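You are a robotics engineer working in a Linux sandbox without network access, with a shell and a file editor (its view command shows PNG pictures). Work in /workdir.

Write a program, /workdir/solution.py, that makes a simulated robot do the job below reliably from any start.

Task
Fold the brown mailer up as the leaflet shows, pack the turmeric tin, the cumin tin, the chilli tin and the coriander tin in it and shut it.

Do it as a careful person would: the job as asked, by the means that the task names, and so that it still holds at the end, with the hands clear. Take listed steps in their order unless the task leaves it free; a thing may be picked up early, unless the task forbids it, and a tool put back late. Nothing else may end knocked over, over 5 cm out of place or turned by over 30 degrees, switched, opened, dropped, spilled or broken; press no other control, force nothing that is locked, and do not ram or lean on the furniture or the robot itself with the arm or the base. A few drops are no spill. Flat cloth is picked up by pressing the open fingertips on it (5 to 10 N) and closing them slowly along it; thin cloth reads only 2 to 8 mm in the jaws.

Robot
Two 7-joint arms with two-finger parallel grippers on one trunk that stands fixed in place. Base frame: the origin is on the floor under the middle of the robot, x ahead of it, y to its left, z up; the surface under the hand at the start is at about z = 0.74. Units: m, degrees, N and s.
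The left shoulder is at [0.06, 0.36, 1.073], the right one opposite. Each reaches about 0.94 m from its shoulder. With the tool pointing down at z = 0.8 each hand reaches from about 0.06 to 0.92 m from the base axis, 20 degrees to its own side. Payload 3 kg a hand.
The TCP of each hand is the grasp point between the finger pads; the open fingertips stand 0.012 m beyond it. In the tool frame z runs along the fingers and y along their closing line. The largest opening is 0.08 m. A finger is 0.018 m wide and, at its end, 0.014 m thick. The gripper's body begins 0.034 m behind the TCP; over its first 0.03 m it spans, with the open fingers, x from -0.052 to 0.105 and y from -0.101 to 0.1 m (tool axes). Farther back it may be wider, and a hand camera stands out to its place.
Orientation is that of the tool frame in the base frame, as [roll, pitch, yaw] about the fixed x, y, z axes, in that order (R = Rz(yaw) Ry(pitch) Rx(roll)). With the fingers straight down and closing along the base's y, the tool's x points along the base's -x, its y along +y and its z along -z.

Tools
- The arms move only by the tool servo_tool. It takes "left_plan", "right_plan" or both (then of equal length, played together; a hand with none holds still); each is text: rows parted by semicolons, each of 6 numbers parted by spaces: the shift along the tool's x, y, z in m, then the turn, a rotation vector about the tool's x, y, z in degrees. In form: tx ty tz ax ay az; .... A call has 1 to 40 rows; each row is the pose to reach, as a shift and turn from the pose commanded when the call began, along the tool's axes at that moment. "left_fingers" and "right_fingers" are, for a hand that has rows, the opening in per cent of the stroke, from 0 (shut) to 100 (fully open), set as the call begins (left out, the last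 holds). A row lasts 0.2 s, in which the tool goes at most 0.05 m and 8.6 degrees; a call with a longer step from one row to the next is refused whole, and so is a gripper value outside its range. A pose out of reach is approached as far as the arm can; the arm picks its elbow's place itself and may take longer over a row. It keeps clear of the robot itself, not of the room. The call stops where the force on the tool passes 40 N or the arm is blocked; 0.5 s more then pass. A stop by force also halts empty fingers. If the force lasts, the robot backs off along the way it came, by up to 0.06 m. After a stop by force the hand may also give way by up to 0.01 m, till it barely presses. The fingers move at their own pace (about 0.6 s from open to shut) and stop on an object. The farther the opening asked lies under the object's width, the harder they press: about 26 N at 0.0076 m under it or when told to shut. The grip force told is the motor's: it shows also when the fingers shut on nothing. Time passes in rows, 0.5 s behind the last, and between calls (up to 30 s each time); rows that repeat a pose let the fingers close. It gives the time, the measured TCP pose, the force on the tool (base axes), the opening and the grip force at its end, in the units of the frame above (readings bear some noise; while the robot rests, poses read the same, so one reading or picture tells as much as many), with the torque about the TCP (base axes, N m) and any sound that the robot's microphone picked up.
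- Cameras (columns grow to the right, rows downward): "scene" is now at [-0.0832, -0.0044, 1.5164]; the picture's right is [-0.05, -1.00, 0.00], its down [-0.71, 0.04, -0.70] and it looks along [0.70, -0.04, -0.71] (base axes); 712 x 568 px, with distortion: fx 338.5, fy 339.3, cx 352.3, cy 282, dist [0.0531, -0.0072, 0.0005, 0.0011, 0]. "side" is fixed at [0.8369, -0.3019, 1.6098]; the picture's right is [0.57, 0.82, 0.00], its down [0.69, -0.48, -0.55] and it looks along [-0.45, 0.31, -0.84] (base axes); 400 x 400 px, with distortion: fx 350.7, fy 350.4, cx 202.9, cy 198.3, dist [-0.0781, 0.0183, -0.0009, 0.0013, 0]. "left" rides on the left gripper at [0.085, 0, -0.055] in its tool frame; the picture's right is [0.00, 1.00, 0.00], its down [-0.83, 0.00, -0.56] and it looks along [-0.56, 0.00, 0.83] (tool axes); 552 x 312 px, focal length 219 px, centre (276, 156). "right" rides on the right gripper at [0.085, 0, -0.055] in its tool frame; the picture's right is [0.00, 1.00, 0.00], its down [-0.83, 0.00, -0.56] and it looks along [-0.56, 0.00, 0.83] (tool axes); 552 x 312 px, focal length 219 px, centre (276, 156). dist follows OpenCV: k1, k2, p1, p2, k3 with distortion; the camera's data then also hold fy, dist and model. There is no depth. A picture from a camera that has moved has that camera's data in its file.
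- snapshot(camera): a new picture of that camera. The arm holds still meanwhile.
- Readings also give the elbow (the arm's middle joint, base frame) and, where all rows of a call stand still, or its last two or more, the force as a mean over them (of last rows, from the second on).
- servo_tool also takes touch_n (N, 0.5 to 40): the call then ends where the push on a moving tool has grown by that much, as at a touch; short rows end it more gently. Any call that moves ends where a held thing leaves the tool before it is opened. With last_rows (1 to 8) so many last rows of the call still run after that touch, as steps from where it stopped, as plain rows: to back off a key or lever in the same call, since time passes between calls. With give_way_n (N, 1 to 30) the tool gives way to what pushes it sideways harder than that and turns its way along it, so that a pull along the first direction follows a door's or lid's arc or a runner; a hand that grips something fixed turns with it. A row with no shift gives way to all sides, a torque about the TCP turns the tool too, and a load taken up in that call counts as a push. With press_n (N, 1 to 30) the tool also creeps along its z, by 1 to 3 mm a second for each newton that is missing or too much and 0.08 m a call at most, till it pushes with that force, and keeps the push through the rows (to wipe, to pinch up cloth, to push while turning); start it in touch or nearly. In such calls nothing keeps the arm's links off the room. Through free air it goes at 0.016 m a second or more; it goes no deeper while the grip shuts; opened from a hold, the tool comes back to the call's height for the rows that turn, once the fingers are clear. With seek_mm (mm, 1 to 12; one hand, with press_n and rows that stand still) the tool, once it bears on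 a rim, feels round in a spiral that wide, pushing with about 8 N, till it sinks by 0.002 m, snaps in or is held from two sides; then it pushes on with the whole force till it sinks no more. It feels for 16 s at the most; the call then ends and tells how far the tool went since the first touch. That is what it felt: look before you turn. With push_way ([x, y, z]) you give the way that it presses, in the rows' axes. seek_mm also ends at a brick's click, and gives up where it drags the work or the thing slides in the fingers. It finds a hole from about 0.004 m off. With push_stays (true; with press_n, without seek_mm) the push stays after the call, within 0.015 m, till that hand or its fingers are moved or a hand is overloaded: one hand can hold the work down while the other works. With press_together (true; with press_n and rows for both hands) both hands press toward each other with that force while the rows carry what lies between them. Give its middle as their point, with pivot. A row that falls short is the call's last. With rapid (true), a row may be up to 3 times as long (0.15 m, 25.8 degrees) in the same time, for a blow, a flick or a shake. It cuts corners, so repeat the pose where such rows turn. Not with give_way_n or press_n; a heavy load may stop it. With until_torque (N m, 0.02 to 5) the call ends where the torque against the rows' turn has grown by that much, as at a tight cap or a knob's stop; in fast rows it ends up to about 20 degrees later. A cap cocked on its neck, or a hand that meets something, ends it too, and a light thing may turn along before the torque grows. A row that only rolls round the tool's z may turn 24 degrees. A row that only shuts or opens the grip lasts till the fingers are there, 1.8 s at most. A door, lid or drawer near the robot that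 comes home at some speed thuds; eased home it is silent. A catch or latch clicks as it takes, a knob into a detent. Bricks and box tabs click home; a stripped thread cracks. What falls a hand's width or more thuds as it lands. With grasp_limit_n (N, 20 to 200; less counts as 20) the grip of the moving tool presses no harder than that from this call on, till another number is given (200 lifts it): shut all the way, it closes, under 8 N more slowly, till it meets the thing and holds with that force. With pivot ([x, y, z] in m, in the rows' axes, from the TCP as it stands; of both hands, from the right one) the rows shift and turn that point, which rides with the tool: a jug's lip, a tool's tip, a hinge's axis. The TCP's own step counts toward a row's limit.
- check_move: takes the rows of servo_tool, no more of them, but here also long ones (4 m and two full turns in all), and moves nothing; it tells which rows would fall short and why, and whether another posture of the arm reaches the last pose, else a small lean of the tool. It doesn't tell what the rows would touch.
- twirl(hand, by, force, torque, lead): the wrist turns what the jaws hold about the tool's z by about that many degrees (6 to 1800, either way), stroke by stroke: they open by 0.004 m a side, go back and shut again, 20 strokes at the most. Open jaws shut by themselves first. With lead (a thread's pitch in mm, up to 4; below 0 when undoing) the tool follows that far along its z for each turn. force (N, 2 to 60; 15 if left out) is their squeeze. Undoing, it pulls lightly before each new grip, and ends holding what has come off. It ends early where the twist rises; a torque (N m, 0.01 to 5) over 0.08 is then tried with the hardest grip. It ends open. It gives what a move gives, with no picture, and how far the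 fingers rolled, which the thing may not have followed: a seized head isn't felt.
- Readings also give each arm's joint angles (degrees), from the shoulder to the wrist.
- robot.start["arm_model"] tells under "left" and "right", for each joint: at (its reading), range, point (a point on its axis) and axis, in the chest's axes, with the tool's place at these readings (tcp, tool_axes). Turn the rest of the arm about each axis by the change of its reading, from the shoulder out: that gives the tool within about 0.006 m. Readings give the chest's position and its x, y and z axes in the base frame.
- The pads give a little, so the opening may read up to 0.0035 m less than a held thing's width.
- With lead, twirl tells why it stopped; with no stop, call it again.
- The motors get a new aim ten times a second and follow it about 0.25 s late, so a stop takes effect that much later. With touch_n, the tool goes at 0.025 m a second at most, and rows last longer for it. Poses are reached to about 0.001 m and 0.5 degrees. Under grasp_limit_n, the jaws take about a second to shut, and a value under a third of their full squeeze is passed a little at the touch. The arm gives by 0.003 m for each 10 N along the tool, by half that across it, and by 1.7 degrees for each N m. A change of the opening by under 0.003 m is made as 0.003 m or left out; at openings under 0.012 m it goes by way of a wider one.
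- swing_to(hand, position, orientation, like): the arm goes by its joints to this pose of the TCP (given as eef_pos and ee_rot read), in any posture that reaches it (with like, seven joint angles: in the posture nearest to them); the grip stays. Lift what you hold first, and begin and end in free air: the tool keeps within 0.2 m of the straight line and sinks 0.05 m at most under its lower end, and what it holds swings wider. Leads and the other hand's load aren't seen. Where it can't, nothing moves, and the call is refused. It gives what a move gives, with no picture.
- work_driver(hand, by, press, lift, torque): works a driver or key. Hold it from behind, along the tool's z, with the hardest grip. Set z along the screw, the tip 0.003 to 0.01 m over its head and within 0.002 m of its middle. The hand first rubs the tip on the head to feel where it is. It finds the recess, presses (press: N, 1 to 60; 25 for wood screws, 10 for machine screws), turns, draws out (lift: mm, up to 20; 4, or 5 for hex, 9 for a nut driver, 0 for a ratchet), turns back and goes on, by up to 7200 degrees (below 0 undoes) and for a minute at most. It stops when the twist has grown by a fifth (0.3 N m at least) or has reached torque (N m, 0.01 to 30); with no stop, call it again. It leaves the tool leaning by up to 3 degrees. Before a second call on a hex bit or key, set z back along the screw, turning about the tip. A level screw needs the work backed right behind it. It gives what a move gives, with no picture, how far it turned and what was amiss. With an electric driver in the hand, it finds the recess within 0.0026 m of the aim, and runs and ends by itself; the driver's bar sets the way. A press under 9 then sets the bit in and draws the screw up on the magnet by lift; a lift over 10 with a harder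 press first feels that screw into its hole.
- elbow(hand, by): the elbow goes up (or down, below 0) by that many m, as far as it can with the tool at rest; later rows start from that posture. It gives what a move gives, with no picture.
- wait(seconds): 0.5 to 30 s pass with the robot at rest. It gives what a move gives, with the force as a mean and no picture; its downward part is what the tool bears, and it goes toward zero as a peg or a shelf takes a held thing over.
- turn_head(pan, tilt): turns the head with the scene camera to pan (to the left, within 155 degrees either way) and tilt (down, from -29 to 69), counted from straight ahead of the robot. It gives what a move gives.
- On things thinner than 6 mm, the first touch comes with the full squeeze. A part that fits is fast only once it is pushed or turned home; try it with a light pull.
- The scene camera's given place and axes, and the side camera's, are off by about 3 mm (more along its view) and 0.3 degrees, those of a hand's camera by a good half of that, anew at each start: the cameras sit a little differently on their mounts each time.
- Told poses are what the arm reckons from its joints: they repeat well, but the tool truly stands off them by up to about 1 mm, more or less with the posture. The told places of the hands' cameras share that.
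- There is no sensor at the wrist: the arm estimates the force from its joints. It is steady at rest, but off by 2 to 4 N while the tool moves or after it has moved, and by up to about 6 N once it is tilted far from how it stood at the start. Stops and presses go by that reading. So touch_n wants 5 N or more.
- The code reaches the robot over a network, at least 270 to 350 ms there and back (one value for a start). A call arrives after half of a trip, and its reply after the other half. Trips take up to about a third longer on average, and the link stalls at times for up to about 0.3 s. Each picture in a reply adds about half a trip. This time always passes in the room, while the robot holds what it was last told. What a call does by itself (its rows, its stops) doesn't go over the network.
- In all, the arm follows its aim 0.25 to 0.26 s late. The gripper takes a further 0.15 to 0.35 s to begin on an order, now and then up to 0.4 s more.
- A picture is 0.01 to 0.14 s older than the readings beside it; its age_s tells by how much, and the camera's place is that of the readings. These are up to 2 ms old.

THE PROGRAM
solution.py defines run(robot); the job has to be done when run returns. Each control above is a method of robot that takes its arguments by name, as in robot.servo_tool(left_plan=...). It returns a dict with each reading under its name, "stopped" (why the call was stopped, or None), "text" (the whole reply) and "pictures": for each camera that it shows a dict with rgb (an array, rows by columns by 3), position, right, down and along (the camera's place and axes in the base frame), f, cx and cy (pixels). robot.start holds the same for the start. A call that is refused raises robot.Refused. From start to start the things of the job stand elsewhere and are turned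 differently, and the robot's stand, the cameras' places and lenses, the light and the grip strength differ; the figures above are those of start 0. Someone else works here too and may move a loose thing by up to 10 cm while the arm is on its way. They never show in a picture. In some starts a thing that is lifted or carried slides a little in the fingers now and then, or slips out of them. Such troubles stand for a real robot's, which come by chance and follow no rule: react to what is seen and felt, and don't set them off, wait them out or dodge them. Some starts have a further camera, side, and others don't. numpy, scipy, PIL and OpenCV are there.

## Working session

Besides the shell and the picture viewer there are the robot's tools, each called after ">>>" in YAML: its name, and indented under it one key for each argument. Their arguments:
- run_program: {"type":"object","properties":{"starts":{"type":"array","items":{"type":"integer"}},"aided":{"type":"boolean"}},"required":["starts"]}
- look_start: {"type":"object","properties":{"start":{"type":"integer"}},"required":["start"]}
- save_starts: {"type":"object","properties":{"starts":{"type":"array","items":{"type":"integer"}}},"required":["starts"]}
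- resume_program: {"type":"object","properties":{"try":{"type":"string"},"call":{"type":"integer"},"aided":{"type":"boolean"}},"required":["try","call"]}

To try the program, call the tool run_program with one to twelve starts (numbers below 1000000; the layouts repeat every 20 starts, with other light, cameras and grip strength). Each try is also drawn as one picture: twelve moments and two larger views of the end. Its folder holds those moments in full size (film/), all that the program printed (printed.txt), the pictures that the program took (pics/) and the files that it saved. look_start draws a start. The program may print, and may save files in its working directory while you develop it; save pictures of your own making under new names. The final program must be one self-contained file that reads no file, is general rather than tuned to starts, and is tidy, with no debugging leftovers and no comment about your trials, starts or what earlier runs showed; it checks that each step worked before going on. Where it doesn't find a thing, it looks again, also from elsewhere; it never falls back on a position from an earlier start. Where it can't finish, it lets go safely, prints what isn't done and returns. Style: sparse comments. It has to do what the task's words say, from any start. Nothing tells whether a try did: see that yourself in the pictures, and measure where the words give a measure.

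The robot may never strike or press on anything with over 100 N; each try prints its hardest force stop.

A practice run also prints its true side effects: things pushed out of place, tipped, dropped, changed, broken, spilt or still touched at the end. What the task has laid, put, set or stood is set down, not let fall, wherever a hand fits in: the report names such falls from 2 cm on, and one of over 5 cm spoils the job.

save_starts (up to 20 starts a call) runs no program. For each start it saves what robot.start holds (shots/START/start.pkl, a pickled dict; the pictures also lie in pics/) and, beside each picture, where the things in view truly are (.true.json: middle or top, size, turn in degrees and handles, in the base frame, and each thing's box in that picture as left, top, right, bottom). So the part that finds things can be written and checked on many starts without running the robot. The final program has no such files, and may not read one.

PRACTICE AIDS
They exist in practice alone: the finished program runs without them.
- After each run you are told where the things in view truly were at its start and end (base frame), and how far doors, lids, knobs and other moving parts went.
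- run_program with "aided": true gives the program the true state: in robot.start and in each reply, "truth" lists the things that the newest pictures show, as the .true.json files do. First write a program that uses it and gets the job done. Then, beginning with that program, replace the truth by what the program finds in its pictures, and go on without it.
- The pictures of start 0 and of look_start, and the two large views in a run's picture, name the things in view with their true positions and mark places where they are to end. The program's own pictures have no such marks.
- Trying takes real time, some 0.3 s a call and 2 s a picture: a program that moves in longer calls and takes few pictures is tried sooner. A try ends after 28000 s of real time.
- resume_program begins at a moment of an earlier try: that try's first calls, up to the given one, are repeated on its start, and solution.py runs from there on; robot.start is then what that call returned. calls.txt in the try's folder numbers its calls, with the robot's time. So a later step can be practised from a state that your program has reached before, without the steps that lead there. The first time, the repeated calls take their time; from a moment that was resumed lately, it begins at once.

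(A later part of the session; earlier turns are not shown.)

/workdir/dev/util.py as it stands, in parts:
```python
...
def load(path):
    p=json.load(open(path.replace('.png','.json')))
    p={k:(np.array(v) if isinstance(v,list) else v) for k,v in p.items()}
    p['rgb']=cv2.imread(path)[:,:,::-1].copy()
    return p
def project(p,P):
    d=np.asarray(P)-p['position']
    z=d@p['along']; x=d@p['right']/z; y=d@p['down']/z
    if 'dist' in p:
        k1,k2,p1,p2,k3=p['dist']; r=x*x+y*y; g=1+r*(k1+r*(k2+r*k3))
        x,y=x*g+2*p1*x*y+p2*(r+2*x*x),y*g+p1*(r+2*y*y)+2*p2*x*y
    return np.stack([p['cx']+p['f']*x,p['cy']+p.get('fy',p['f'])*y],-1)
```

View /workdir/pics/a.png

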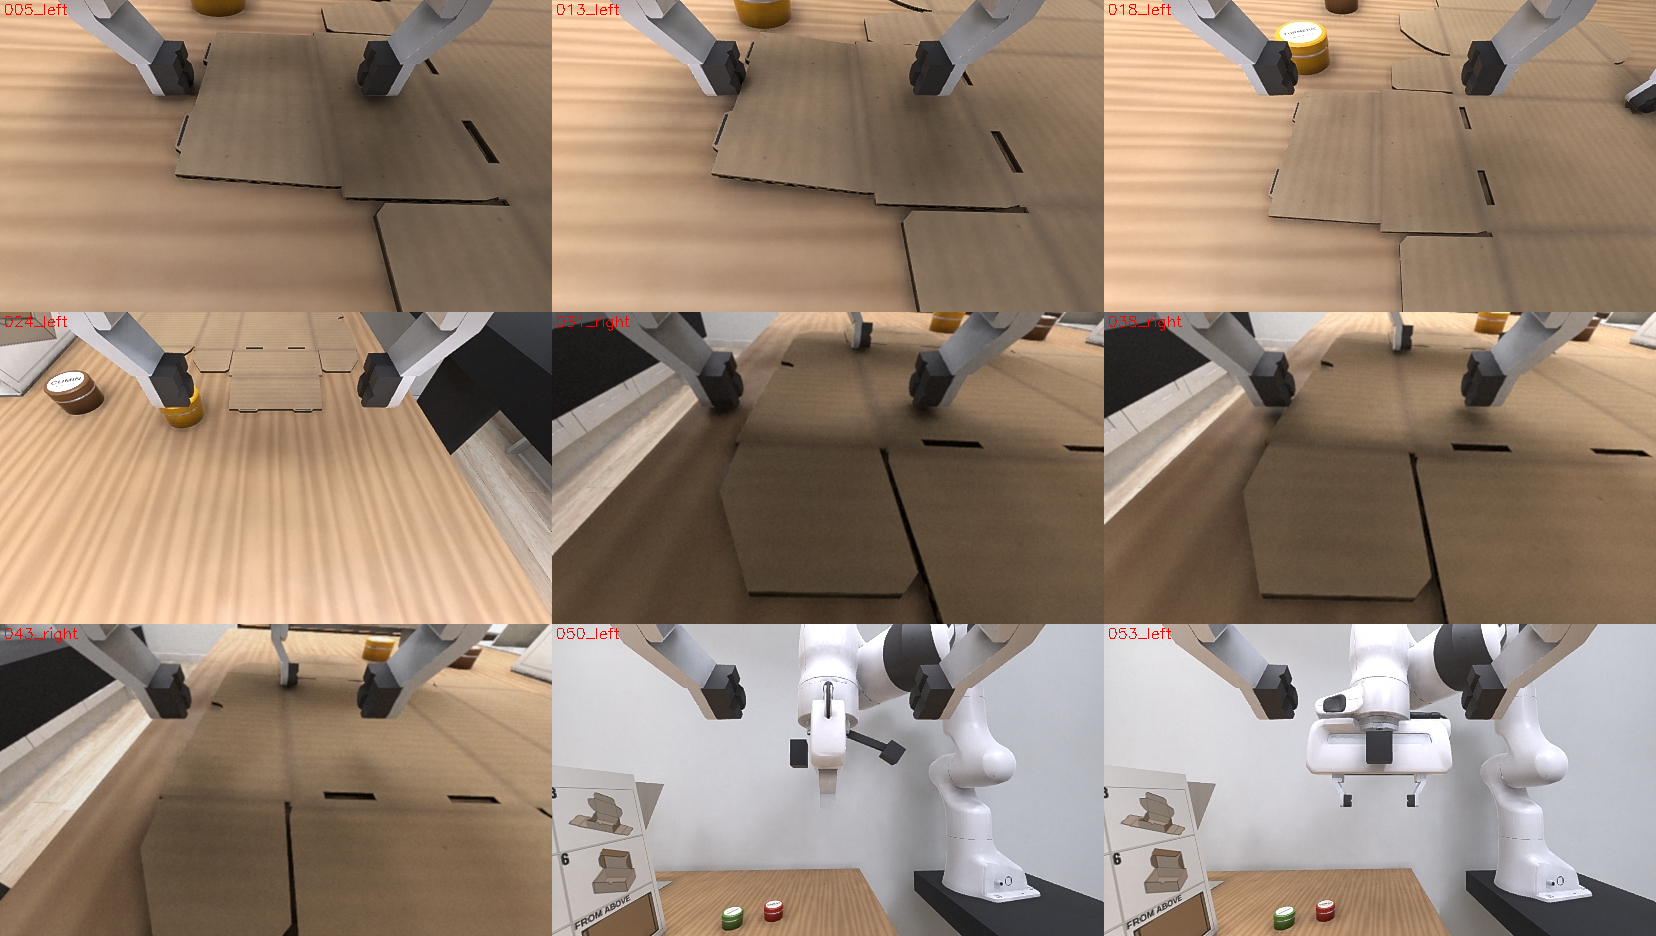

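```bash
cd /workdir; ls; cat dev/lib0.py; cat dev/mk.sh dev/lg.sh dev/show.py dev/util.py; cat solution.py | tail -40
```

```text
dev
pics
runs
shots
solution.py
start0
import numpy as np, json
from scipy.spatial.transform import Rotation as Rot, Slerp
LOG=open('log.txt','w')
def log(*a):
    print(*a,file=LOG,flush=True)
np.set_printoptions(precision=1,suppress=True,linewidth=200)
def rot(ax,deg): return Rot.from_euler(ax,deg,degrees=True).as_matrix()
DOWN=rot('y',180)
def T(p,R):
    M=np.eye(4); M[:3,:3]=R; M[:3,3]=p; return M
def inv(M): return np.linalg.inv(M)
def gap(A,B):
    D=inv(A)@B
    return np.linalg.norm(D[:3,3]),np.degrees(Rot.from_matrix(D[:3,:3]).magnitude())
def blend(A,B,s):
    w=Rot.from_matrix(A[:3,:3].T@B[:3,:3]).as_rotvec()
    return T(A[:3,3]*(1-s)+B[:3,3]*s,A[:3,:3]@Rot.from_rotvec(w*s).as_matrix())
class Bot:
    def __init__(s,robot):
        s.r=robot; s.o=robot.start; s.cmd={h:s.pose(h) for h in('left','right')}; s.F=np.eye(4); s.n=0; s.th={}
        s.note(s.o)
    def note(s,o):
        for t in o.get('truth',[]): s.th[t['name'].replace('brown mailer','').strip()]=t
    def pose(s,h):
        return T(s.o[h+'_eef_pos'],Rot.from_euler('xyz',s.o[h+'_ee_rot'],degrees=True).as_matrix())
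    def frame(s,x,y,yaw): s.F=T([x,y,0.74],rot('z',yaw))
    def P(s,u,v,z,R=np.eye(3),tip=(0,0,0)):
        R=R@DOWN
        return s.F@T(np.array([u,v,z])/1000-R@np.array(tip)/1000,R)
    def rep(s,tag,hs):
        for h in hs:
            M=inv(s.F)@s.pose(h); C=inv(s.F)@s.cmd[h]
            log(f'[{s.n}] {tag} {h[0]} t={s.o["time"]} p',M[:3,3]*1000,'err',(M[:3,3]-C[:3,3])*1000,f'{gap(M,C)[1]:.1f}','F',s.F[:3,:3].T@s.o[h+'_force'],'w',round(s.o[h+'_width']*1000,1),(s.o['stopped'] or '')[:90],[l for l in s.o['text'].split('\n') if 'sound' in l or 'heard' in l] or '')
    def rows(s,h,way,v,w):
        out=[];A=s.cmd[h]
        for B in way:
            d,a=gap(A,B); n=max(1,int(np.ceil(max(d/(v*.2),a/(w*.2))-1e-6)))
            out+=[blend(A,B,(i+1)/n) for i in range(n)]; A=B
        return out
    def move(s,left=None,right=None,v=0.15,w=40,lf=None,rf=None,tag='',hold=0,**kw):
        ways={h:(x if isinstance(x,list) else [x]) for h,x in(('left',left),('right',right)) if x is not None}
        if lf is not None and 'left' not in ways: ways['left']=[s.cmd['left']]
        if rf is not None and 'right' not in ways: ways['right']=[s.cmd['right']]
        R={h:s.rows(h,x,v,w) for h,x in ways.items()}
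        n=max(map(len,R.values()))+hold
        for h in R: R[h]+=[R[h][-1]]*(n-len(R[h]))
        for i in range(0,n,40):
            a=dict(kw)
            for h in R:
                Ci=inv(s.cmd[h]); t=[]
                for B in R[h][i:i+40]:
                    D=Ci@B; t.append(' '.join(f'{x:.5f}' for x in [*D[:3,3],*Rot.from_matrix(D[:3,:3]).as_rotvec(degrees=True)]))
                a[h+'_plan']='; '.join(t)
            if lf is not None: a['left_fingers']=lf/0.8
            if rf is not None: a['right_fingers']=rf/0.8
            s.o=s.r.servo_tool(**a); s.n+=1; s.note(s.o)
            for h in R: s.cmd[h]=R[h][i:i+40][-1]
            s.rep(tag,R)
            if s.o['stopped']:
                for h in R: s.cmd[h]=s.pose(h)
                return False
        return True
    def swing(s,h,B,**kw):
        s.o=s.r.swing_to(hand=h,position=list(B[:3,3]),orientation=list(Rot.from_matrix(B[:3,:3]).as_euler('xyz',degrees=True)),**kw); s.n+=1
        s.cmd[h]=B; s.rep('swing',[h])
    def snap(s,*cams):
        for c in cams:
            o=s.r.snapshot(camera=c); s.n+=1; s.note(o)
        return o['pictures'][c]
    def ang(s,tag=''):
        b=s.th['']
        log('     ',tag,b['centre'],b['yaw'],b['tilt'],{''.join(w[0] for w in k.split()) if ' ' in k else k:t['now'] for k,t in s.th.items() if abs(t.get('now',0))>0.4})
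CEN={'':(0,0),'left outer wall':(0,120.5),'left wall top':(0,151),'left inner wall':(0,181.5),'right outer wall':(0,-120.5),'right wall top':(0,-151),'right inner wall':(0,-181.5),'front wall':(-81.2,0),'back wall':(81.3,0),'lid':(161.3,0),'tuck flap':(237.8,0)}
def truth_frame(b):
    ks=[k for k in CEN if k in b.th]
    A=np.array([CEN[k] for k in ks])/1000; B=np.array([b.th[k]['centre'][:2] for k in ks])
    a=(A-A.mean(0))@[1,1j]; c=(B-B.mean(0))@[1,1j]; w=np.angle((c*a.conj()).sum())
    t=B.mean(0)@[1,1j]-np.exp(1j*w)*(A.mean(0)@[1,1j])
    b.frame(t.real,t.imag,np.degrees(w)); log('frame',round(t.real,4),round(t.imag,4),round(np.degrees(w),2),ks)
def sd(a): return np.sin(np.radians(a))
def cd(a): return np.cos(np.radians(a))
def up(b,h,dz,**kw):
    M=b.cmd[h].copy(); M[2,3]+=dz/1000; b.move(**{h:M},**kw); b.cmd[h]=b.pose(h)
#!/bin/bash
# usage: mk.sh < experiment
cat /workdir/dev/lib0.py - > /workdir/solution.py
#!/bin/bash
cat $(ls -dt /workdir/runs/*/ | head -1)log.txt
import sys,glob,os,cv2,numpy as np
# show.py [run] cams/pattern : montage of the pictures of the last run
runs=sorted(glob.glob('/workdir/runs/*'),key=os.path.getmtime)
a=sys.argv[1:]
run=runs[-1]
if a and a[0].startswith('@'): run=sorted(glob.glob('/workdir/runs/'+a.pop(0)[1:]+'*'))[0]
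sel=a
fs=[f for f in sorted(glob.glob(run+'/pics/*.png')) if not os.path.basename(f).startswith('000')]
if sel and ':' in sel[0]:
    i,j=sel.pop(0).split(':'); fs=fs[int(i) if i else None:int(j) if j else None]
if sel: fs=[f for f in fs if any(s in os.path.basename(f) for s in sel)]
ims=[]
for f in fs:
    im=cv2.imread(f)
    if 'scene' in f: im=cv2.resize(im[250:406,190:466],(552,312),interpolation=cv2.INTER_CUBIC)
    elif 'side' in f: im=cv2.resize(im[130:286,80:356],(552,312),interpolation=cv2.INTER_CUBIC)
    else: im=im[::-1,::-1].copy()
    cv2.putText(im,os.path.basename(f)[:-4],(3,14),0,0.5,(0,0,255),1); ims.append(im)
c=2 if len(ims)<=4 else 3
while len(ims)%c: ims.append(np.zeros_like(ims[0]))
cv2.imwrite('/workdir/pics/a.png',np.vstack([np.hstack(ims[i:i+c]) for i in range(0,len(ims),c)]))
print(run,len(fs))
import json,cv2,numpy as np
def load(path):
    p=json.load(open(path.replace('.png','.json')))
    p={k:(np.array(v) if isinstance(v,list) else v) for k,v in p.items()}
    p['rgb']=cv2.imread(path)[:,:,::-1].copy()
    return p
def project(p,P):
    d=np.asarray(P)-p['position']
    z=d@p['along']; x=d@p['right']/z; y=d@p['down']/z
    if 'dist' in p:
        k1,k2,p1,p2,k3=p['dist']; r=x*x+y*y; g=1+r*(k1+r*(k2+r*k3))
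        x,y=x*g+2*p1*x*y+p2*(r+2*x*x),y*g+p1*(r+2*y*y)+2*p2*x*y
    return np.stack([p['cx']+p['f']*x,p['cy']+p.get('fy',p['f'])*y],-1)
    H=rot('x',15)@rot('z',90); th=(9,0,12.4)
    R=rot('x',-3); tp=(0,40,12.4)
    b.move(left=P(0,213,60,R,tp),right=[P(0,-200,150,rot('z',45)),P(0,-65,60,H,th)],lf=80,rf=80,v=.2)
    b.move(left=P(0,213,3,R,tp),right=P(0,-65,5,H,th))
    b.move(left=P(0,213,0.7,R,tp),right=P(0,-65,-4,H,th),v=.002)
    b.snap('left')
    for v in (208,206.5,205):
        b.move(left=P(0,v,0.7,R,tp),v=.005,hold=1)
    def arc(a): 
        r=112-a/12
        return P(0,93+r*cd(a),0.7+r*sd(a),R,tp)
    for a in (1,2,4,8,15,25,40):
        b.move(left=arc(a),v=.02,tag=f'a{a}'); b.ang()
        if a in(4,25): b.snap('left')
    b.move(left=P(0,280,90,R,tp)); b.ang()
    b.move(left=P(0,300,100,rot('z',-90)))
    b.snap('left')
    # front
    b.move(right=P(0,-65,30,H,th))
    L=rot('x',-15)@rot('z',-90)
    R=rot('y',-3)@H; tp=(9,40,12.4)
    b.move(right=P(-116,-65,20,R,tp),left=P(0,65,60,L,th))
    b.move(right=P(-116,-65,3,R,tp),left=P(0,65,5,L,th))
    b.move(right=P(-116,-65,0.7,R,tp),left=P(0,65,-6,L,th),v=.002)
    b.snap('right')
    for u in (-109,-107,-105):
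        b.move(right=P(u,-65,0.7,R,tp),v=.005,hold=1)
    def arc(a): 
        r=51-a/30
        return P(-54-r*cd(a),-65,0.7+r*sd(a),R,tp)
    for a in (2,4,8,15,25,40):
        b.move(right=arc(a),v=.02,tag=f'a{a}'); b.ang()
        if a in(4,25): b.snap('right')
    b.move(right=P(-140,-65,60,R,tp)); b.ang()
    b.move(left=P(0,100,250,rot('z',-90)),right=P(-100,-200,250,rot('z',45)))
    b.move(right=P(0,-120,250))
    b.move(left=P(0,100,300,rot('x',-60)@rot('z',-90)))
    b.snap('left')
    b.move(right=P(0,-120,250,rot('z',90)))
    b.snap('left')
```

View /workdir/start0/pics/000_scene.png

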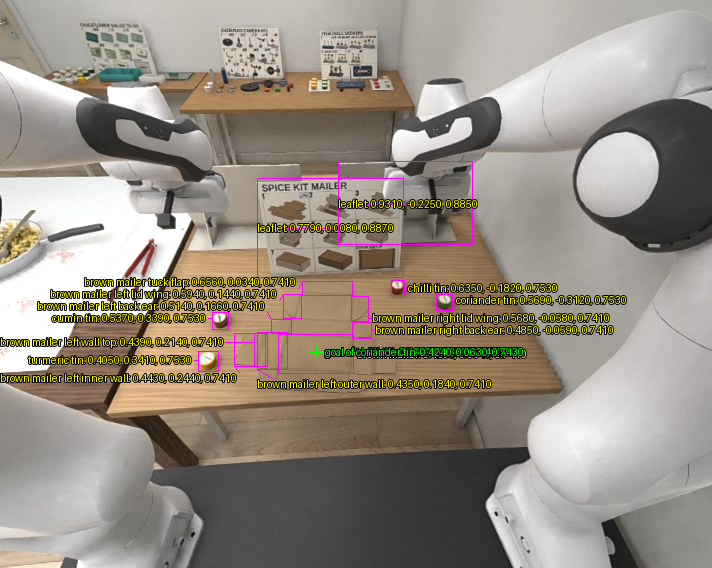

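```bash
cd /workdir; ls pics runs; ls runs/002*/pics | head -30; python3 -c "
import json
t=json.load(open('shots/0/pics/000_scene.true.json'))
for x in (t if isinstance(t,list) else t.get('things',t)): print(x)
" 2>&1 | cut -c1-420 | head -40; ls shots/0 shots/0/pics
```

```text
pics:
a.png
all0.png
all1.png
b.png

runs:
002_start0
003_start0
004_start0
005_start7
006_start7
007_start7
008_start7
009_start7
010_start7
011_start7
012_start7
000_left.json
000_left.png
000_right.json
000_right.png
000_scene.json
000_scene.png
000_side.json
000_side.png
003_left.json
003_left.png
006_left.json
006_left.png
008_left.json
008_left.png
011_left.json
011_left.png
013_left.json
013_left.png
016_left.json
016_left.png
018_scene.json
018_scene.png
019_side.json
019_side.png
{'name': 'brown mailer', 'centre': [0.42, 0.064, 0.741], 'size': [0.186, 0.108, 0.003], 'yaw': -97.0, 'tilt': 0, 'foot_top_z': [0.74, 0.743], 'box': [278, 334, 353, 373]}
{'name': 'turmeric tin', 'centre': [0.405, 0.341, 0.753], 'size': [0.04, 0.04, 0.026], 'yaw': -118.0, 'tilt': 0, 'foot_top_z': [0.74, 0.766], 'box': [198, 351, 218, 371]}
{'name': 'brown mailer inside', 'top': [0.424, 0.063, 0.743], 'size': [0.142, 0.081], 'yaw': -97.0}
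{'name': 'cumin tin', 'centre': [0.537, 0.339, 0.753], 'size': [0.04, 0.04, 0.026], 'yaw': -164.0, 'tilt': 0, 'foot_top_z': [0.74, 0.766], 'box': [212, 312, 228, 329]}
{'name': 'chilli tin', 'centre': [0.635, -0.182, 0.753], 'size': [0.04, 0.04, 0.026], 'yaw': -173.0, 'tilt': 0, 'foot_top_z': [0.74, 0.766], 'box': [391, 280, 404, 295]}
{'name': 'coriander tin', 'centre': [0.569, -0.312, 0.753], 'size': [0.04, 0.04, 0.026], 'yaw': -176.0, 'tilt': 0, 'foot_top_z': [0.74, 0.766], 'box': [436, 294, 452, 310]}
{'name': 'leaflet', 'centre': [0.779, 0.008, 0.887], 'size': [0.42, 0.121, 0.295], 'yaw': -89.0, 'tilt': 0, 'foot_top_z': [0.74, 1.035], 'box': [257, 178, 403, 277]}
{'name': 'brown mailer right lid wing', 'centre': [0.568, -0.058, 0.741], 'handles': [[0.577, -0.077, 0.741]], 'moves': 'turns', 'axis': [-0.99, 0.13, 0.0], 'pivot': [0.568, -0.038, 0.741], 'now': 0.0, 'shut_open': [90.0, 0.0], 'box': [351, 296, 368, 321]}
{'name': 'brown mailer left inner wall', 'centre': [0.443, 0.244, 0.741], 'handles': [[0.445, 0.263, 0.741]], 'moves': 'turns', 'axis': [0.99, -0.13, 0.0], 'pivot': [0.44, 0.217, 0.741], 'now': 0.0, 'shut_open': [90.0, 0.0], 'box': [234, 333, 265, 366]}
{'name': 'brown mailer left back ear', 'centre': [0.514, 0.166, 0.741], 'handles': [[0.512, 0.185, 0.741]], 'moves': 'turns', 'axis': [0.99, -0.13, 0.0], 'pivot': [0.513, 0.142, 0.741], 'now': 0.0, 'shut_open': [90.0, 0.0], 'box': [271, 319, 291, 333]}
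{'name': 'brown mailer left lid wing', 'centre': [0.594, 0.144, 0.741], 'handles': [[0.607, 0.161, 0.741]], 'moves': 'turns', 'axis': [0.99, -0.13, 0.0], 'pivot': [0.589, 0.125, 0.741], 'now': 0.0, 'shut_open': [90.0, 0.0], 'box': [283, 294, 301, 318]}
{'name': 'leaflet', 'centre': [0.931, -0.225, 0.885], 'size': [0.42, 0.136, 0.29], 'yaw': 90.0, 'tilt': 0, 'foot_top_z': [0.74, 1.03], 'box': [338, 161, 472, 244]}
{'name': 'brown mailer left wall top', 'centre': [0.439, 0.214, 0.741], 'moves': 'turns', 'axis': [0.99, -0.13, 0.0], 'pivot': [0.439, 0.211, 0.741], 'now': 0.0, 'shut_open': [90.0, 0.0], 'box': [254, 333, 267, 366]}
{'name': 'brown mailer right back ear', 'centre': [0.485, -0.059, 0.741], 'handles': [[0.479, -0.077, 0.741]], 'moves': 'turns', 'axis': [-0.99, 0.13, 0.0], 'pivot': [0.491, -0.036, 0.741], 'now': 0.0, 'shut_open': [90.0, 0.0], 'box': [352, 322, 371, 338]}
{'name': 'brown mailer left outer wall', 'centre': [0.435, 0.184, 0.741], 'moves': 'turns', 'axis': [0.99, -0.13, 0.0], 'pivot': [0.432, 0.156, 0.741], 'now': -0.0, 'shut_open': [90.0, 0.0], 'box': [257, 332, 287, 369]}
{'name': 'brown mailer tuck flap', 'centre': [0.656, 0.034, 0.741], 'handles': [[0.672, 0.032, 0.741]], 'moves': 'turns', 'axis': [-0.13, -0.99, 0.0], 'pivot': [0.632, 0.037, 0.741], 'now': -0.0, 'shut_open': [90.0, 0.0], 'box': [302, 281, 352, 295]}
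shots/0:
pics
start.pkl

shots/0/pics:
000_left.json
000_left.png
000_left.true.json
000_right.json
000_right.png
000_right.true.json
000_scene.json
000_scene.png
000_scene.true.json
000_side.json
000_side.png
000_side.true.json
```

```bash
cd /workdir; python3 dev/show.py @002; ls runs/002*/ runs/012*; cat runs/012*/printed.txt | head -30
```

```text
/workdir/runs/002_start0 8
runs/002_start0/:
calls.txt
film
film.png
pics
printed.txt
solution.py

runs/012_start7:
calls.txt
film
film.png
log.txt
pics
printed.txt
solution.py
```

View /workdir/pics/a.png

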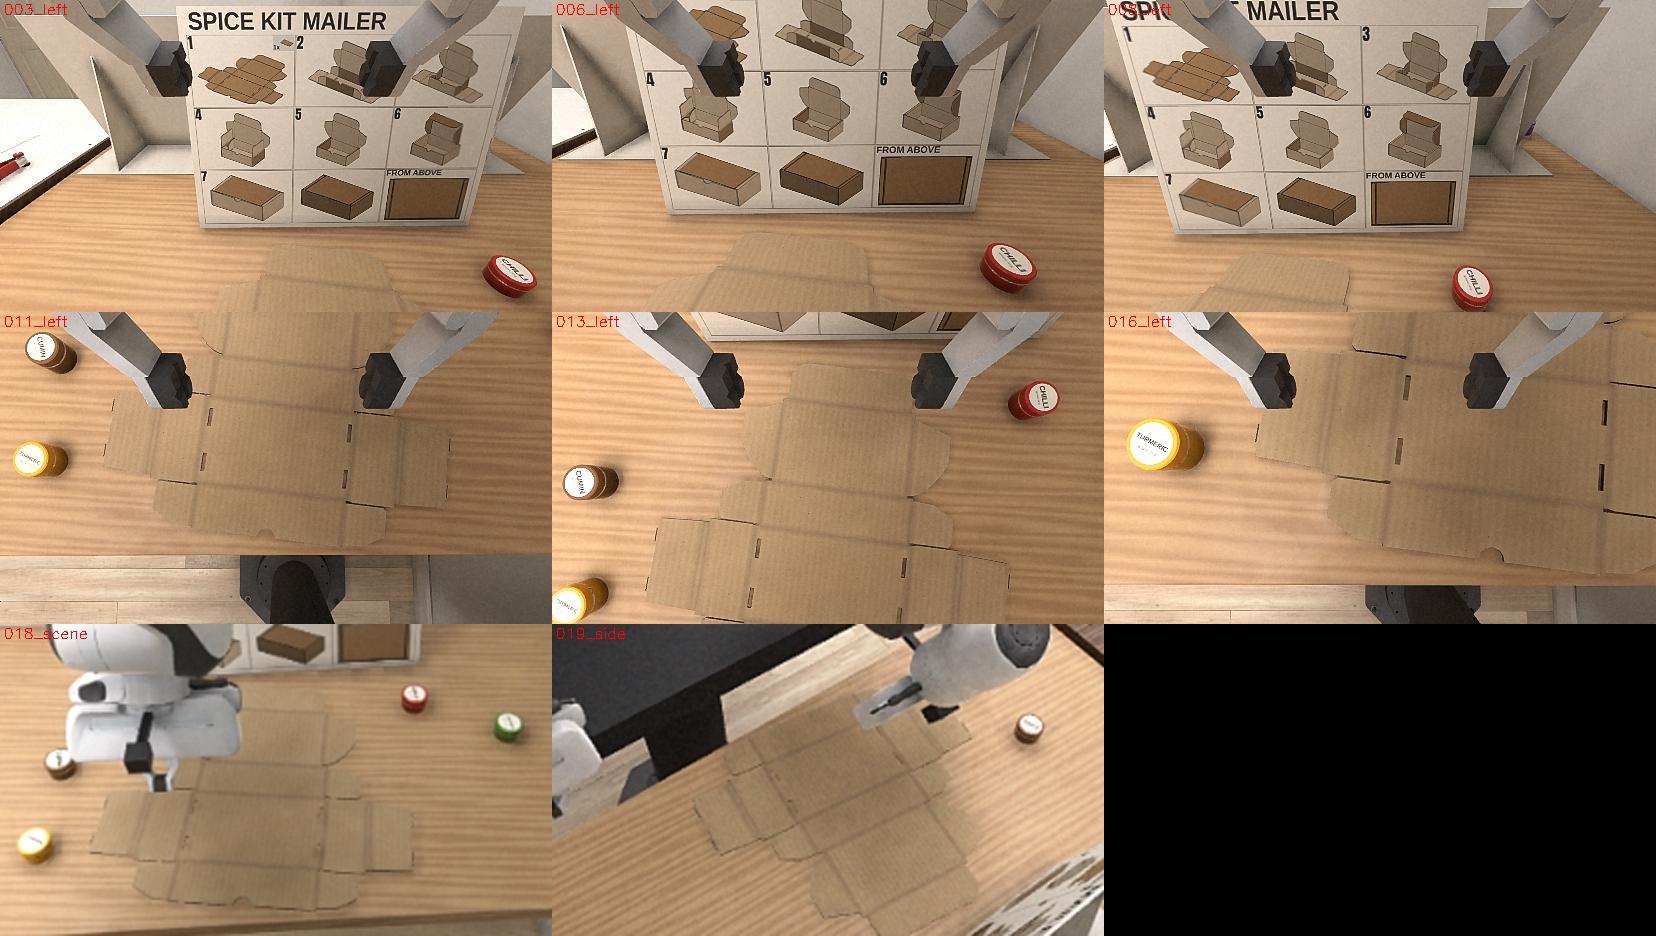

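```bash
cd /workdir; ls runs/012*/pics | tail -8; tail -8 runs/012*/log.txt | cut -c1-200; grep frame runs/012*/log.txt; cat > dev/grid.py <<'E'
import sys,glob,cv2,numpy as np
sys.path.insert(0,'dev')
from util import *
from scipy.spatial.transform import Rotation as Rot
def rot(ax,deg): return Rot.from_euler(ax,deg,degrees=True).as_matrix()
def ortho(p,o,ex,ez,xr,zr,s=3):
    X,Z=np.meshgrid(np.arange(xr[0],xr[1],1/s),np.arange(zr[0],zr[1],1/s))
    P=o+(X[...,None]*ex+Z[...,None]*ez)/1000
    q=project(p,P).astype(np.float32)
    im=cv2.remap(p['rgb'][:,:,::-1].copy(),q[...,0],q[...,1],cv2.INTER_CUBIC)
    for x in range(-200,200,20):
        if xr[0]<=x<xr[1]:
            c=int((x-xr[0])*s); cv2.line(im,(c,0),(c,im.shape[0]),(0,255,0),1); cv2.putText(im,str(x),(c+1,10),0,.35,(0,0,255))
    for z in range(-300,200,20):
        if zr[0]<=z<zr[1]:
            c=int((z-zr[0])*s); cv2.line(im,(0,c),(im.shape[1],c),(0,255,0),1); cv2.putText(im,str(z),(0,c-1),0,.35,(0,0,255))
    return im
E
cat runs/012*/calls.txt | tail -6 | cut -c1-200
```

```text
038_right.json
038_right.png
043_right.json
043_right.png
050_left.json
050_left.png
053_left.json
053_left.png
       [0.486, 0.061, 0.741] -93.0 0 {'lwt': -0.7, 'low': 0.9, 'liw': -0.7, 'fw': 1.1}
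[36]  r t=60.3 p [-101.4  -59.8   76. ] err [-0.6 -0.3 -0.4] 0.4 F [0.4 2.1 0.3] w 80.1  
       [0.486, 0.061, 0.741] -93.0 0 {'lwt': -0.7, 'low': 0.9, 'liw': -0.7, 'fw': 1.1}
[37]  l t=63.0 p [ -0.6  99.6 250.3] err [-0.6 -0.4  0.3] 0.3 F [ 0.9 -0.8 -1.5] w 80.1  
[37]  r t=63.0 p [-100.5 -200.6  250.4] err [-0.5 -0.6  0.4] 0.2 F [-0.7  0.8  0.4] w 80.1  
[38]  r t=65.1 p [   0.  -120.1  250.8] err [ 0.  -0.1  0.8] 0.3 F [-0.1  0.6  0.4] w 80.1  
[39]  l t=67.5 p [ -0.3  99.5 300.3] err [-0.3 -0.5  0.3] 0.1 F [-1.1  1.3 -3.3] w 80.1  
[41]  r t=71.4 p [   0.4 -120.5  249.9] err [ 0.4 -0.5 -0.1] 0.3 F [ 0.2  0.4 -0.3] w 80.1  
frame 0.4838 0.0611 -2.98 ['', 'left outer wall', 'left wall top', 'left inner wall', 'right wall top', 'right inner wall', 'front wall']
37 63.0 s servo_tool
38 65.1 s servo_tool
39 67.5 s servo_tool
40 68.0 s snapshot
41 71.4 s servo_tool
42 71.7 s snapshot
```

```bash
cd /workdir; cat > /tmp/g.py <<'E'
import sys; sys.path.insert(0,'dev')
from grid import *
F=rot('z',-2.98); o=np.array([.4838,.0611,.74])+F@np.array([0,-.1201,.2508])
DOWN=rot('y',180)
p=load('runs/012_start7/pics/050_left.png'); R=F@DOWN
a=ortho(p,o,R[:,0],R[:,2],(-100,130),(-220,30),2.6)
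p=load('runs/012_start7/pics/053_left.png'); R=F@rot('z',90)@DOWN
b=ortho(p,o,R[:,1],R[:,2],(-130,130),(-220,30),2.6)
cv2.imwrite('pics/a.png',np.hstack([a,b]))
E
python3 /tmp/g.py
```

```text
(no output)
```

View /workdir/pics/a.png

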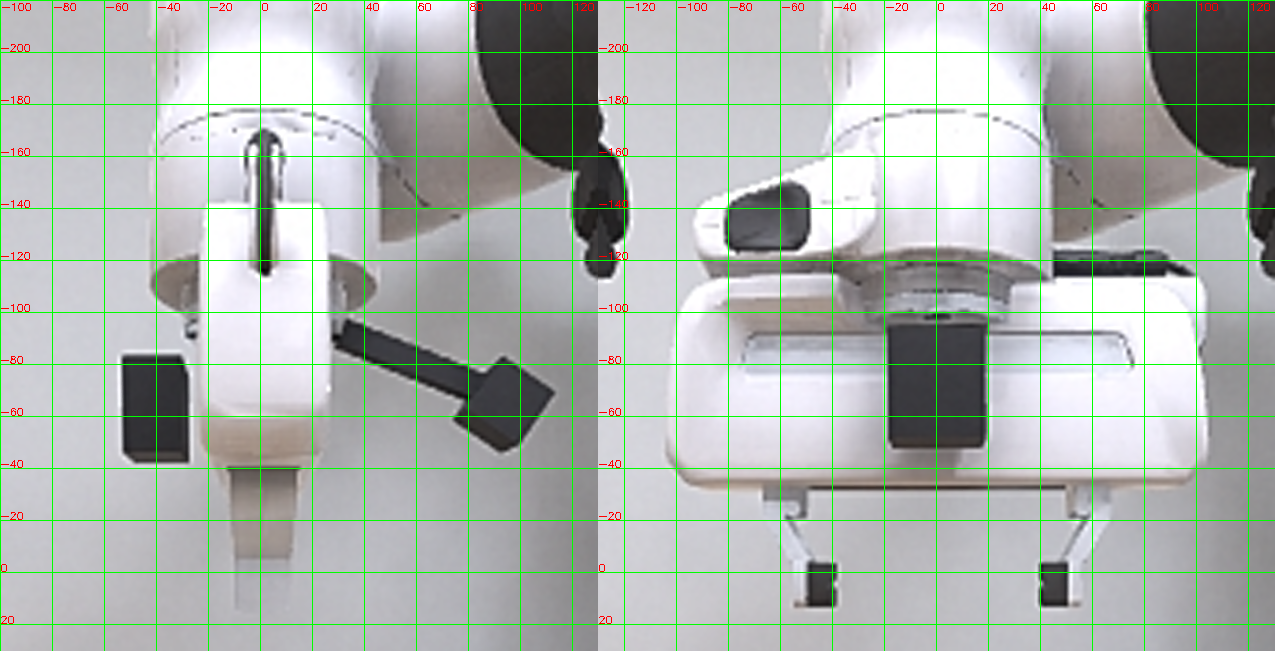

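```bash
cd /workdir
for r in 007 008; do sed -n '/^def run/,$p' runs/$r*/solution.py; done | head -70; python3 - <<'E'
import json,glob,numpy as np,pickle
for s in range(20):
    th={}
    for f in glob.glob(f'shots/{s}/pics/*.true.json'):
        for t in json.load(open(f)):
            if t['name']=='leaflet':
                if abs(t['yaw']+90)<40: th['L']=t
            else: th[t['name']]=t
    m=th['brown mailer']; 
    print(s,m['centre'][:2],m['yaw']+90,'L',th.get('L',{}).get('centre',[0,0])[:2],th.get('L',{}).get('yaw',0)+90,[th[k]['centre'][:2] for k in th if k.endswith('tin')])
E
```

```text
def run(robot):
    b=Bot(robot); truth_frame(b); P=b.P
    L=rot('y',15)@rot('z',-180); tl=(9,0,12.4)
    b.move(left=[P(35,200,200,rot('z',-90)),P(5,40,60,L,tl)],right=P(-200,-150,150),lf=40,rf=0,v=.2)
    b.move(left=P(5,40,5,L,tl))
    b.move(left=P(5,40,0,L,tl),v=.003)
    b.move(left=P(-40,40,0,L,tl),v=.03)
    b.move(left=P(-40,40,-3,L,tl),v=.003)
    b.snap('scene'); b.ang(); 
    b.F=b.F@T([-.045,0,0],np.eye(3))
    R=rot('y',-35); tp=(-9,0,12.4)
    b.move(right=[P(-125,-50,50,R,tp),P(-115,-50,-3,R,tp)],v=.1)
    b.snap('right'); b.ang()
    b.move(right=P(-104,-50,-2,R,tp),v=.005,hold=2); b.ang()
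    def arc(a): return P(-54-47*cd(a),-50,47*sd(a),R,tp)
    for a in (1,3,6,10,15,20,30,40):
        b.move(right=arc(a),v=.01,tag=f'a{a}',hold=2); b.ang()
        if a in(10,30): b.snap('right')
    for a in (38,35,30,25,20):
        b.move(right=arc(a),v=.01,tag=f'a{a}',hold=2); b.ang()
    b.move(right=P(-140,-50,20,R,tp)); b.ang()
    b.snap('right')
    robot.wait(seconds=10);b.snap('right'); b.ang()
def run(robot):
    b=Bot(robot); truth_frame(b); P=b.P
    L=rot('z',-180); tl=(0,0,12.4)
    b.move(left=[P(35,200,200,rot('z',-90)),P(5,20,60,L,tl)],right=P(-200,-150,150),lf=80,rf=0,v=.2)
    b.move(left=P(5,20,5,L,tl))
    b.move(left=P(5,20,0,L,tl),v=.003)
    for u in (0,-10,-20,-30,-45):
        b.move(left=P(u,20,0,L,tl),v=.02,hold=2); b.ang()
    b.move(left=P(-45,20,10,L,tl),v=.02)
    b.snap('scene'); b.ang(); b.th={}; b.snap('scene'); truth_frame(b)
    L=rot('y',15)@rot('z',-180); tl=(9,0,12.4)
    b.move(left=P(5,40,5,L,tl))
    b.move(left=P(5,40,-3,L,tl),v=.003)
    R=rot('y',-35); tp=(-9,0,12.4)
    b.move(right=[P(-125,-50,50,R,tp),P(-115,-50,-3,R,tp)],v=.1)
    b.snap('right'); b.ang()
    b.move(right=P(-104,-50,-2,R,tp),v=.005,hold=2); b.ang()
    def arc(a): return P(-54-47*cd(a),-50,47*sd(a),R,tp)
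    for a in (1,3,6,10,15,20,30,40):
        b.move(right=arc(a),v=.01,tag=f'a{a}',hold=2); b.ang()
        if a in(10,30): b.snap('right')
    for a in (38,35,30,25,20):
        b.move(right=arc(a),v=.01,tag=f'a{a}',hold=2); b.ang()
    b.move(right=P(-140,-50,20,R,tp)); b.ang()
    b.snap('right')
    robot.wait(seconds=10);b.snap('right'); b.ang()Traceback (most recent call last):
  File "<stdin>", line 6, in <module>
TypeError: string indices must be integers, not 'str'
```

```bash
cd /workdir; cat >> dev/util.py <<'E'
import glob
def truth(s):
    th={}
    for f in sorted(glob.glob(f'/workdir/shots/{s}/pics/*.true.json')):
        d=json.load(open(f))
        for t in (d if isinstance(d,list) else d['things']):
            if t['name']=='leaflet':
                if abs(t['yaw']+90)<40: th['L']=t
            else: th[t['name']]=t
    return th
def ortho(p,xr,yr,z=0.74,s=1000):
    X,Y=np.meshgrid(np.arange(xr[1],xr[0],-1/s),np.arange(yr[1],yr[0],-1/s),indexing='ij')
    q=project(p,np.stack([X,Y,X*0+z],-1)).astype(np.float32)
    return cv2.remap(np.ascontiguousarray(p['rgb'][:,:,::-1]),q[...,0],q[...,1],cv2.INTER_LINEAR)
E
python3 - <<'E'
import sys; sys.path.insert(0,'dev')
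from util import *
ims=[]
for s in range(20):
    th=truth(s)
    m=th['brown mailer']; 
    print(s,m['centre'][:2],m['yaw']+90,'L',th.get('L',{}).get('centre',[0,0])[:2],th.get('L',{}).get('yaw',0)+90,[th[k]['centre'][:2] for k in th if k.endswith('tin')])
    im=ortho(load(f'shots/{s}/pics/000_scene.png'),(0.15,0.9),(-.5,.5),s=380)
    cv2.putText(im,str(s),(3,14),0,.5,(0,0,255),2); ims.append(im)
cv2.imwrite('pics/a.png',np.vstack([np.hstack(ims[i:i+5]) for i in range(0,20,5)]))
E
```

```text
0 [0.42, 0.064] -7.0 L [0.779, 0.008] 1.0 [[0.405, 0.341], [0.537, 0.339], [0.635, -0.182], [0.569, -0.312]]
1 [0.427, -0.111] -13.0 L [0.784, -0.07] 0.0 [[0.488, 0.155], [0.599, 0.285], [0.505, -0.33], [0.74, -0.344]]
2 [0.437, -0.029] 21.0 L [0, 0] 90 [[0.637, 0.194], [0.678, 0.317], [0.443, -0.312], [0.567, -0.273]]
3 [0.397, 0.011] 3.0 L [0, 0] 90 [[0.555, 0.264], [0.665, 0.342], [0.583, -0.301], [0.676, -0.28]]
4 [0.402, 0.088] -23.0 L [0, 0] 90 [[0.572, 0.368], [0.619, 0.251], [0.557, -0.293], [0.582, -0.162]]
5 [0.503, -0.003] 22.0 L [0, 0] 90 [[0.523, 0.265], [0.729, 0.2], [0.509, -0.302], [0.701, -0.25]]
6 [0.38, -0.076] -23.0 L [0, 0] 90 [[0.514, 0.264], [0.578, 0.197], [0.354, -0.324], [0.632, -0.281]]
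7 [0.484, 0.061] -3.0 L [0, 0] 90 [[0.588, 0.27], [0.7, 0.245], [0.582, -0.232], [0.658, -0.208]]
8 [0.36, -0.059] 16.0 L [0.735, -0.014] 1.0 [[0.498, 0.28], [0.472, 0.191], [0.506, -0.215], [0.645, -0.335]]
9 [0.376, -0.033] -3.0 L [0.724, -0.015] 1.0 [[0.501, 0.253], [0.441, 0.323], [0.611, -0.28], [0.36, -0.298]]
10 [0.447, -0.077] -10.0 L [0.78, -0.044] 1.0 [[0.622, 0.212], [0.631, 0.131], [0.653, -0.272], [0.449, -0.352]]
11 [0.473, -0.011] 30.0 L [0, 0] 90 [[0.737, 0.305], [0.549, 0.295], [0.649, -0.249], [0.805, -0.264]]
12 [0.498, -0.035] 29.0 L [0.821, -0.172] -1.0 [[0.598, 0.22], [0.841, 0.101], [0.662, -0.299], [0.601, -0.416]]
13 [0.426, -0.087] -35.0 L [0.779, -0.019] -1.0 [[0.568, 0.143], [0.67, 0.136], [0.516, -0.339], [0.674, -0.277]]
14 [0.527, -0.041] 33.0 L [0, 0] 90 [[0.537, 0.24], [0.659, 0.309], [0.621, -0.297], [0.72, -0.326]]
15 [0.424, 0.042] 8.0 L [0.785, -0.057] 0.0 [[0.655, 0.269], [0.573, 0.291], [0.648, -0.103], [0.599, -0.198]]
16 [0.543, -0.066] 5.0 L [0, 0] 90 [[0.774, 0.264], [0.598, 0.202], [0.719, -0.32], [0.746, -0.246]]
17 [0.524, 0.019] -18.0 L [0, 0] 90 [[0.673, 0.254], [0.575, 0.276], [0.643, -0.388], [0.73, -0.247]]
18 [0.39, 0.014] 15.0 L [0.778, 0.041] 2.0 [[0.429, 0.283], [0.633, 0.307], [0.594, -0.28], [0.793, -0.223]]
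19 [0.416, -0.037] -36.0 L [0.78, -0.053] -1.0 [[0.387, 0.164], [0.578, 0.22], [0.685, -0.366], [0.529, -0.316]]
```

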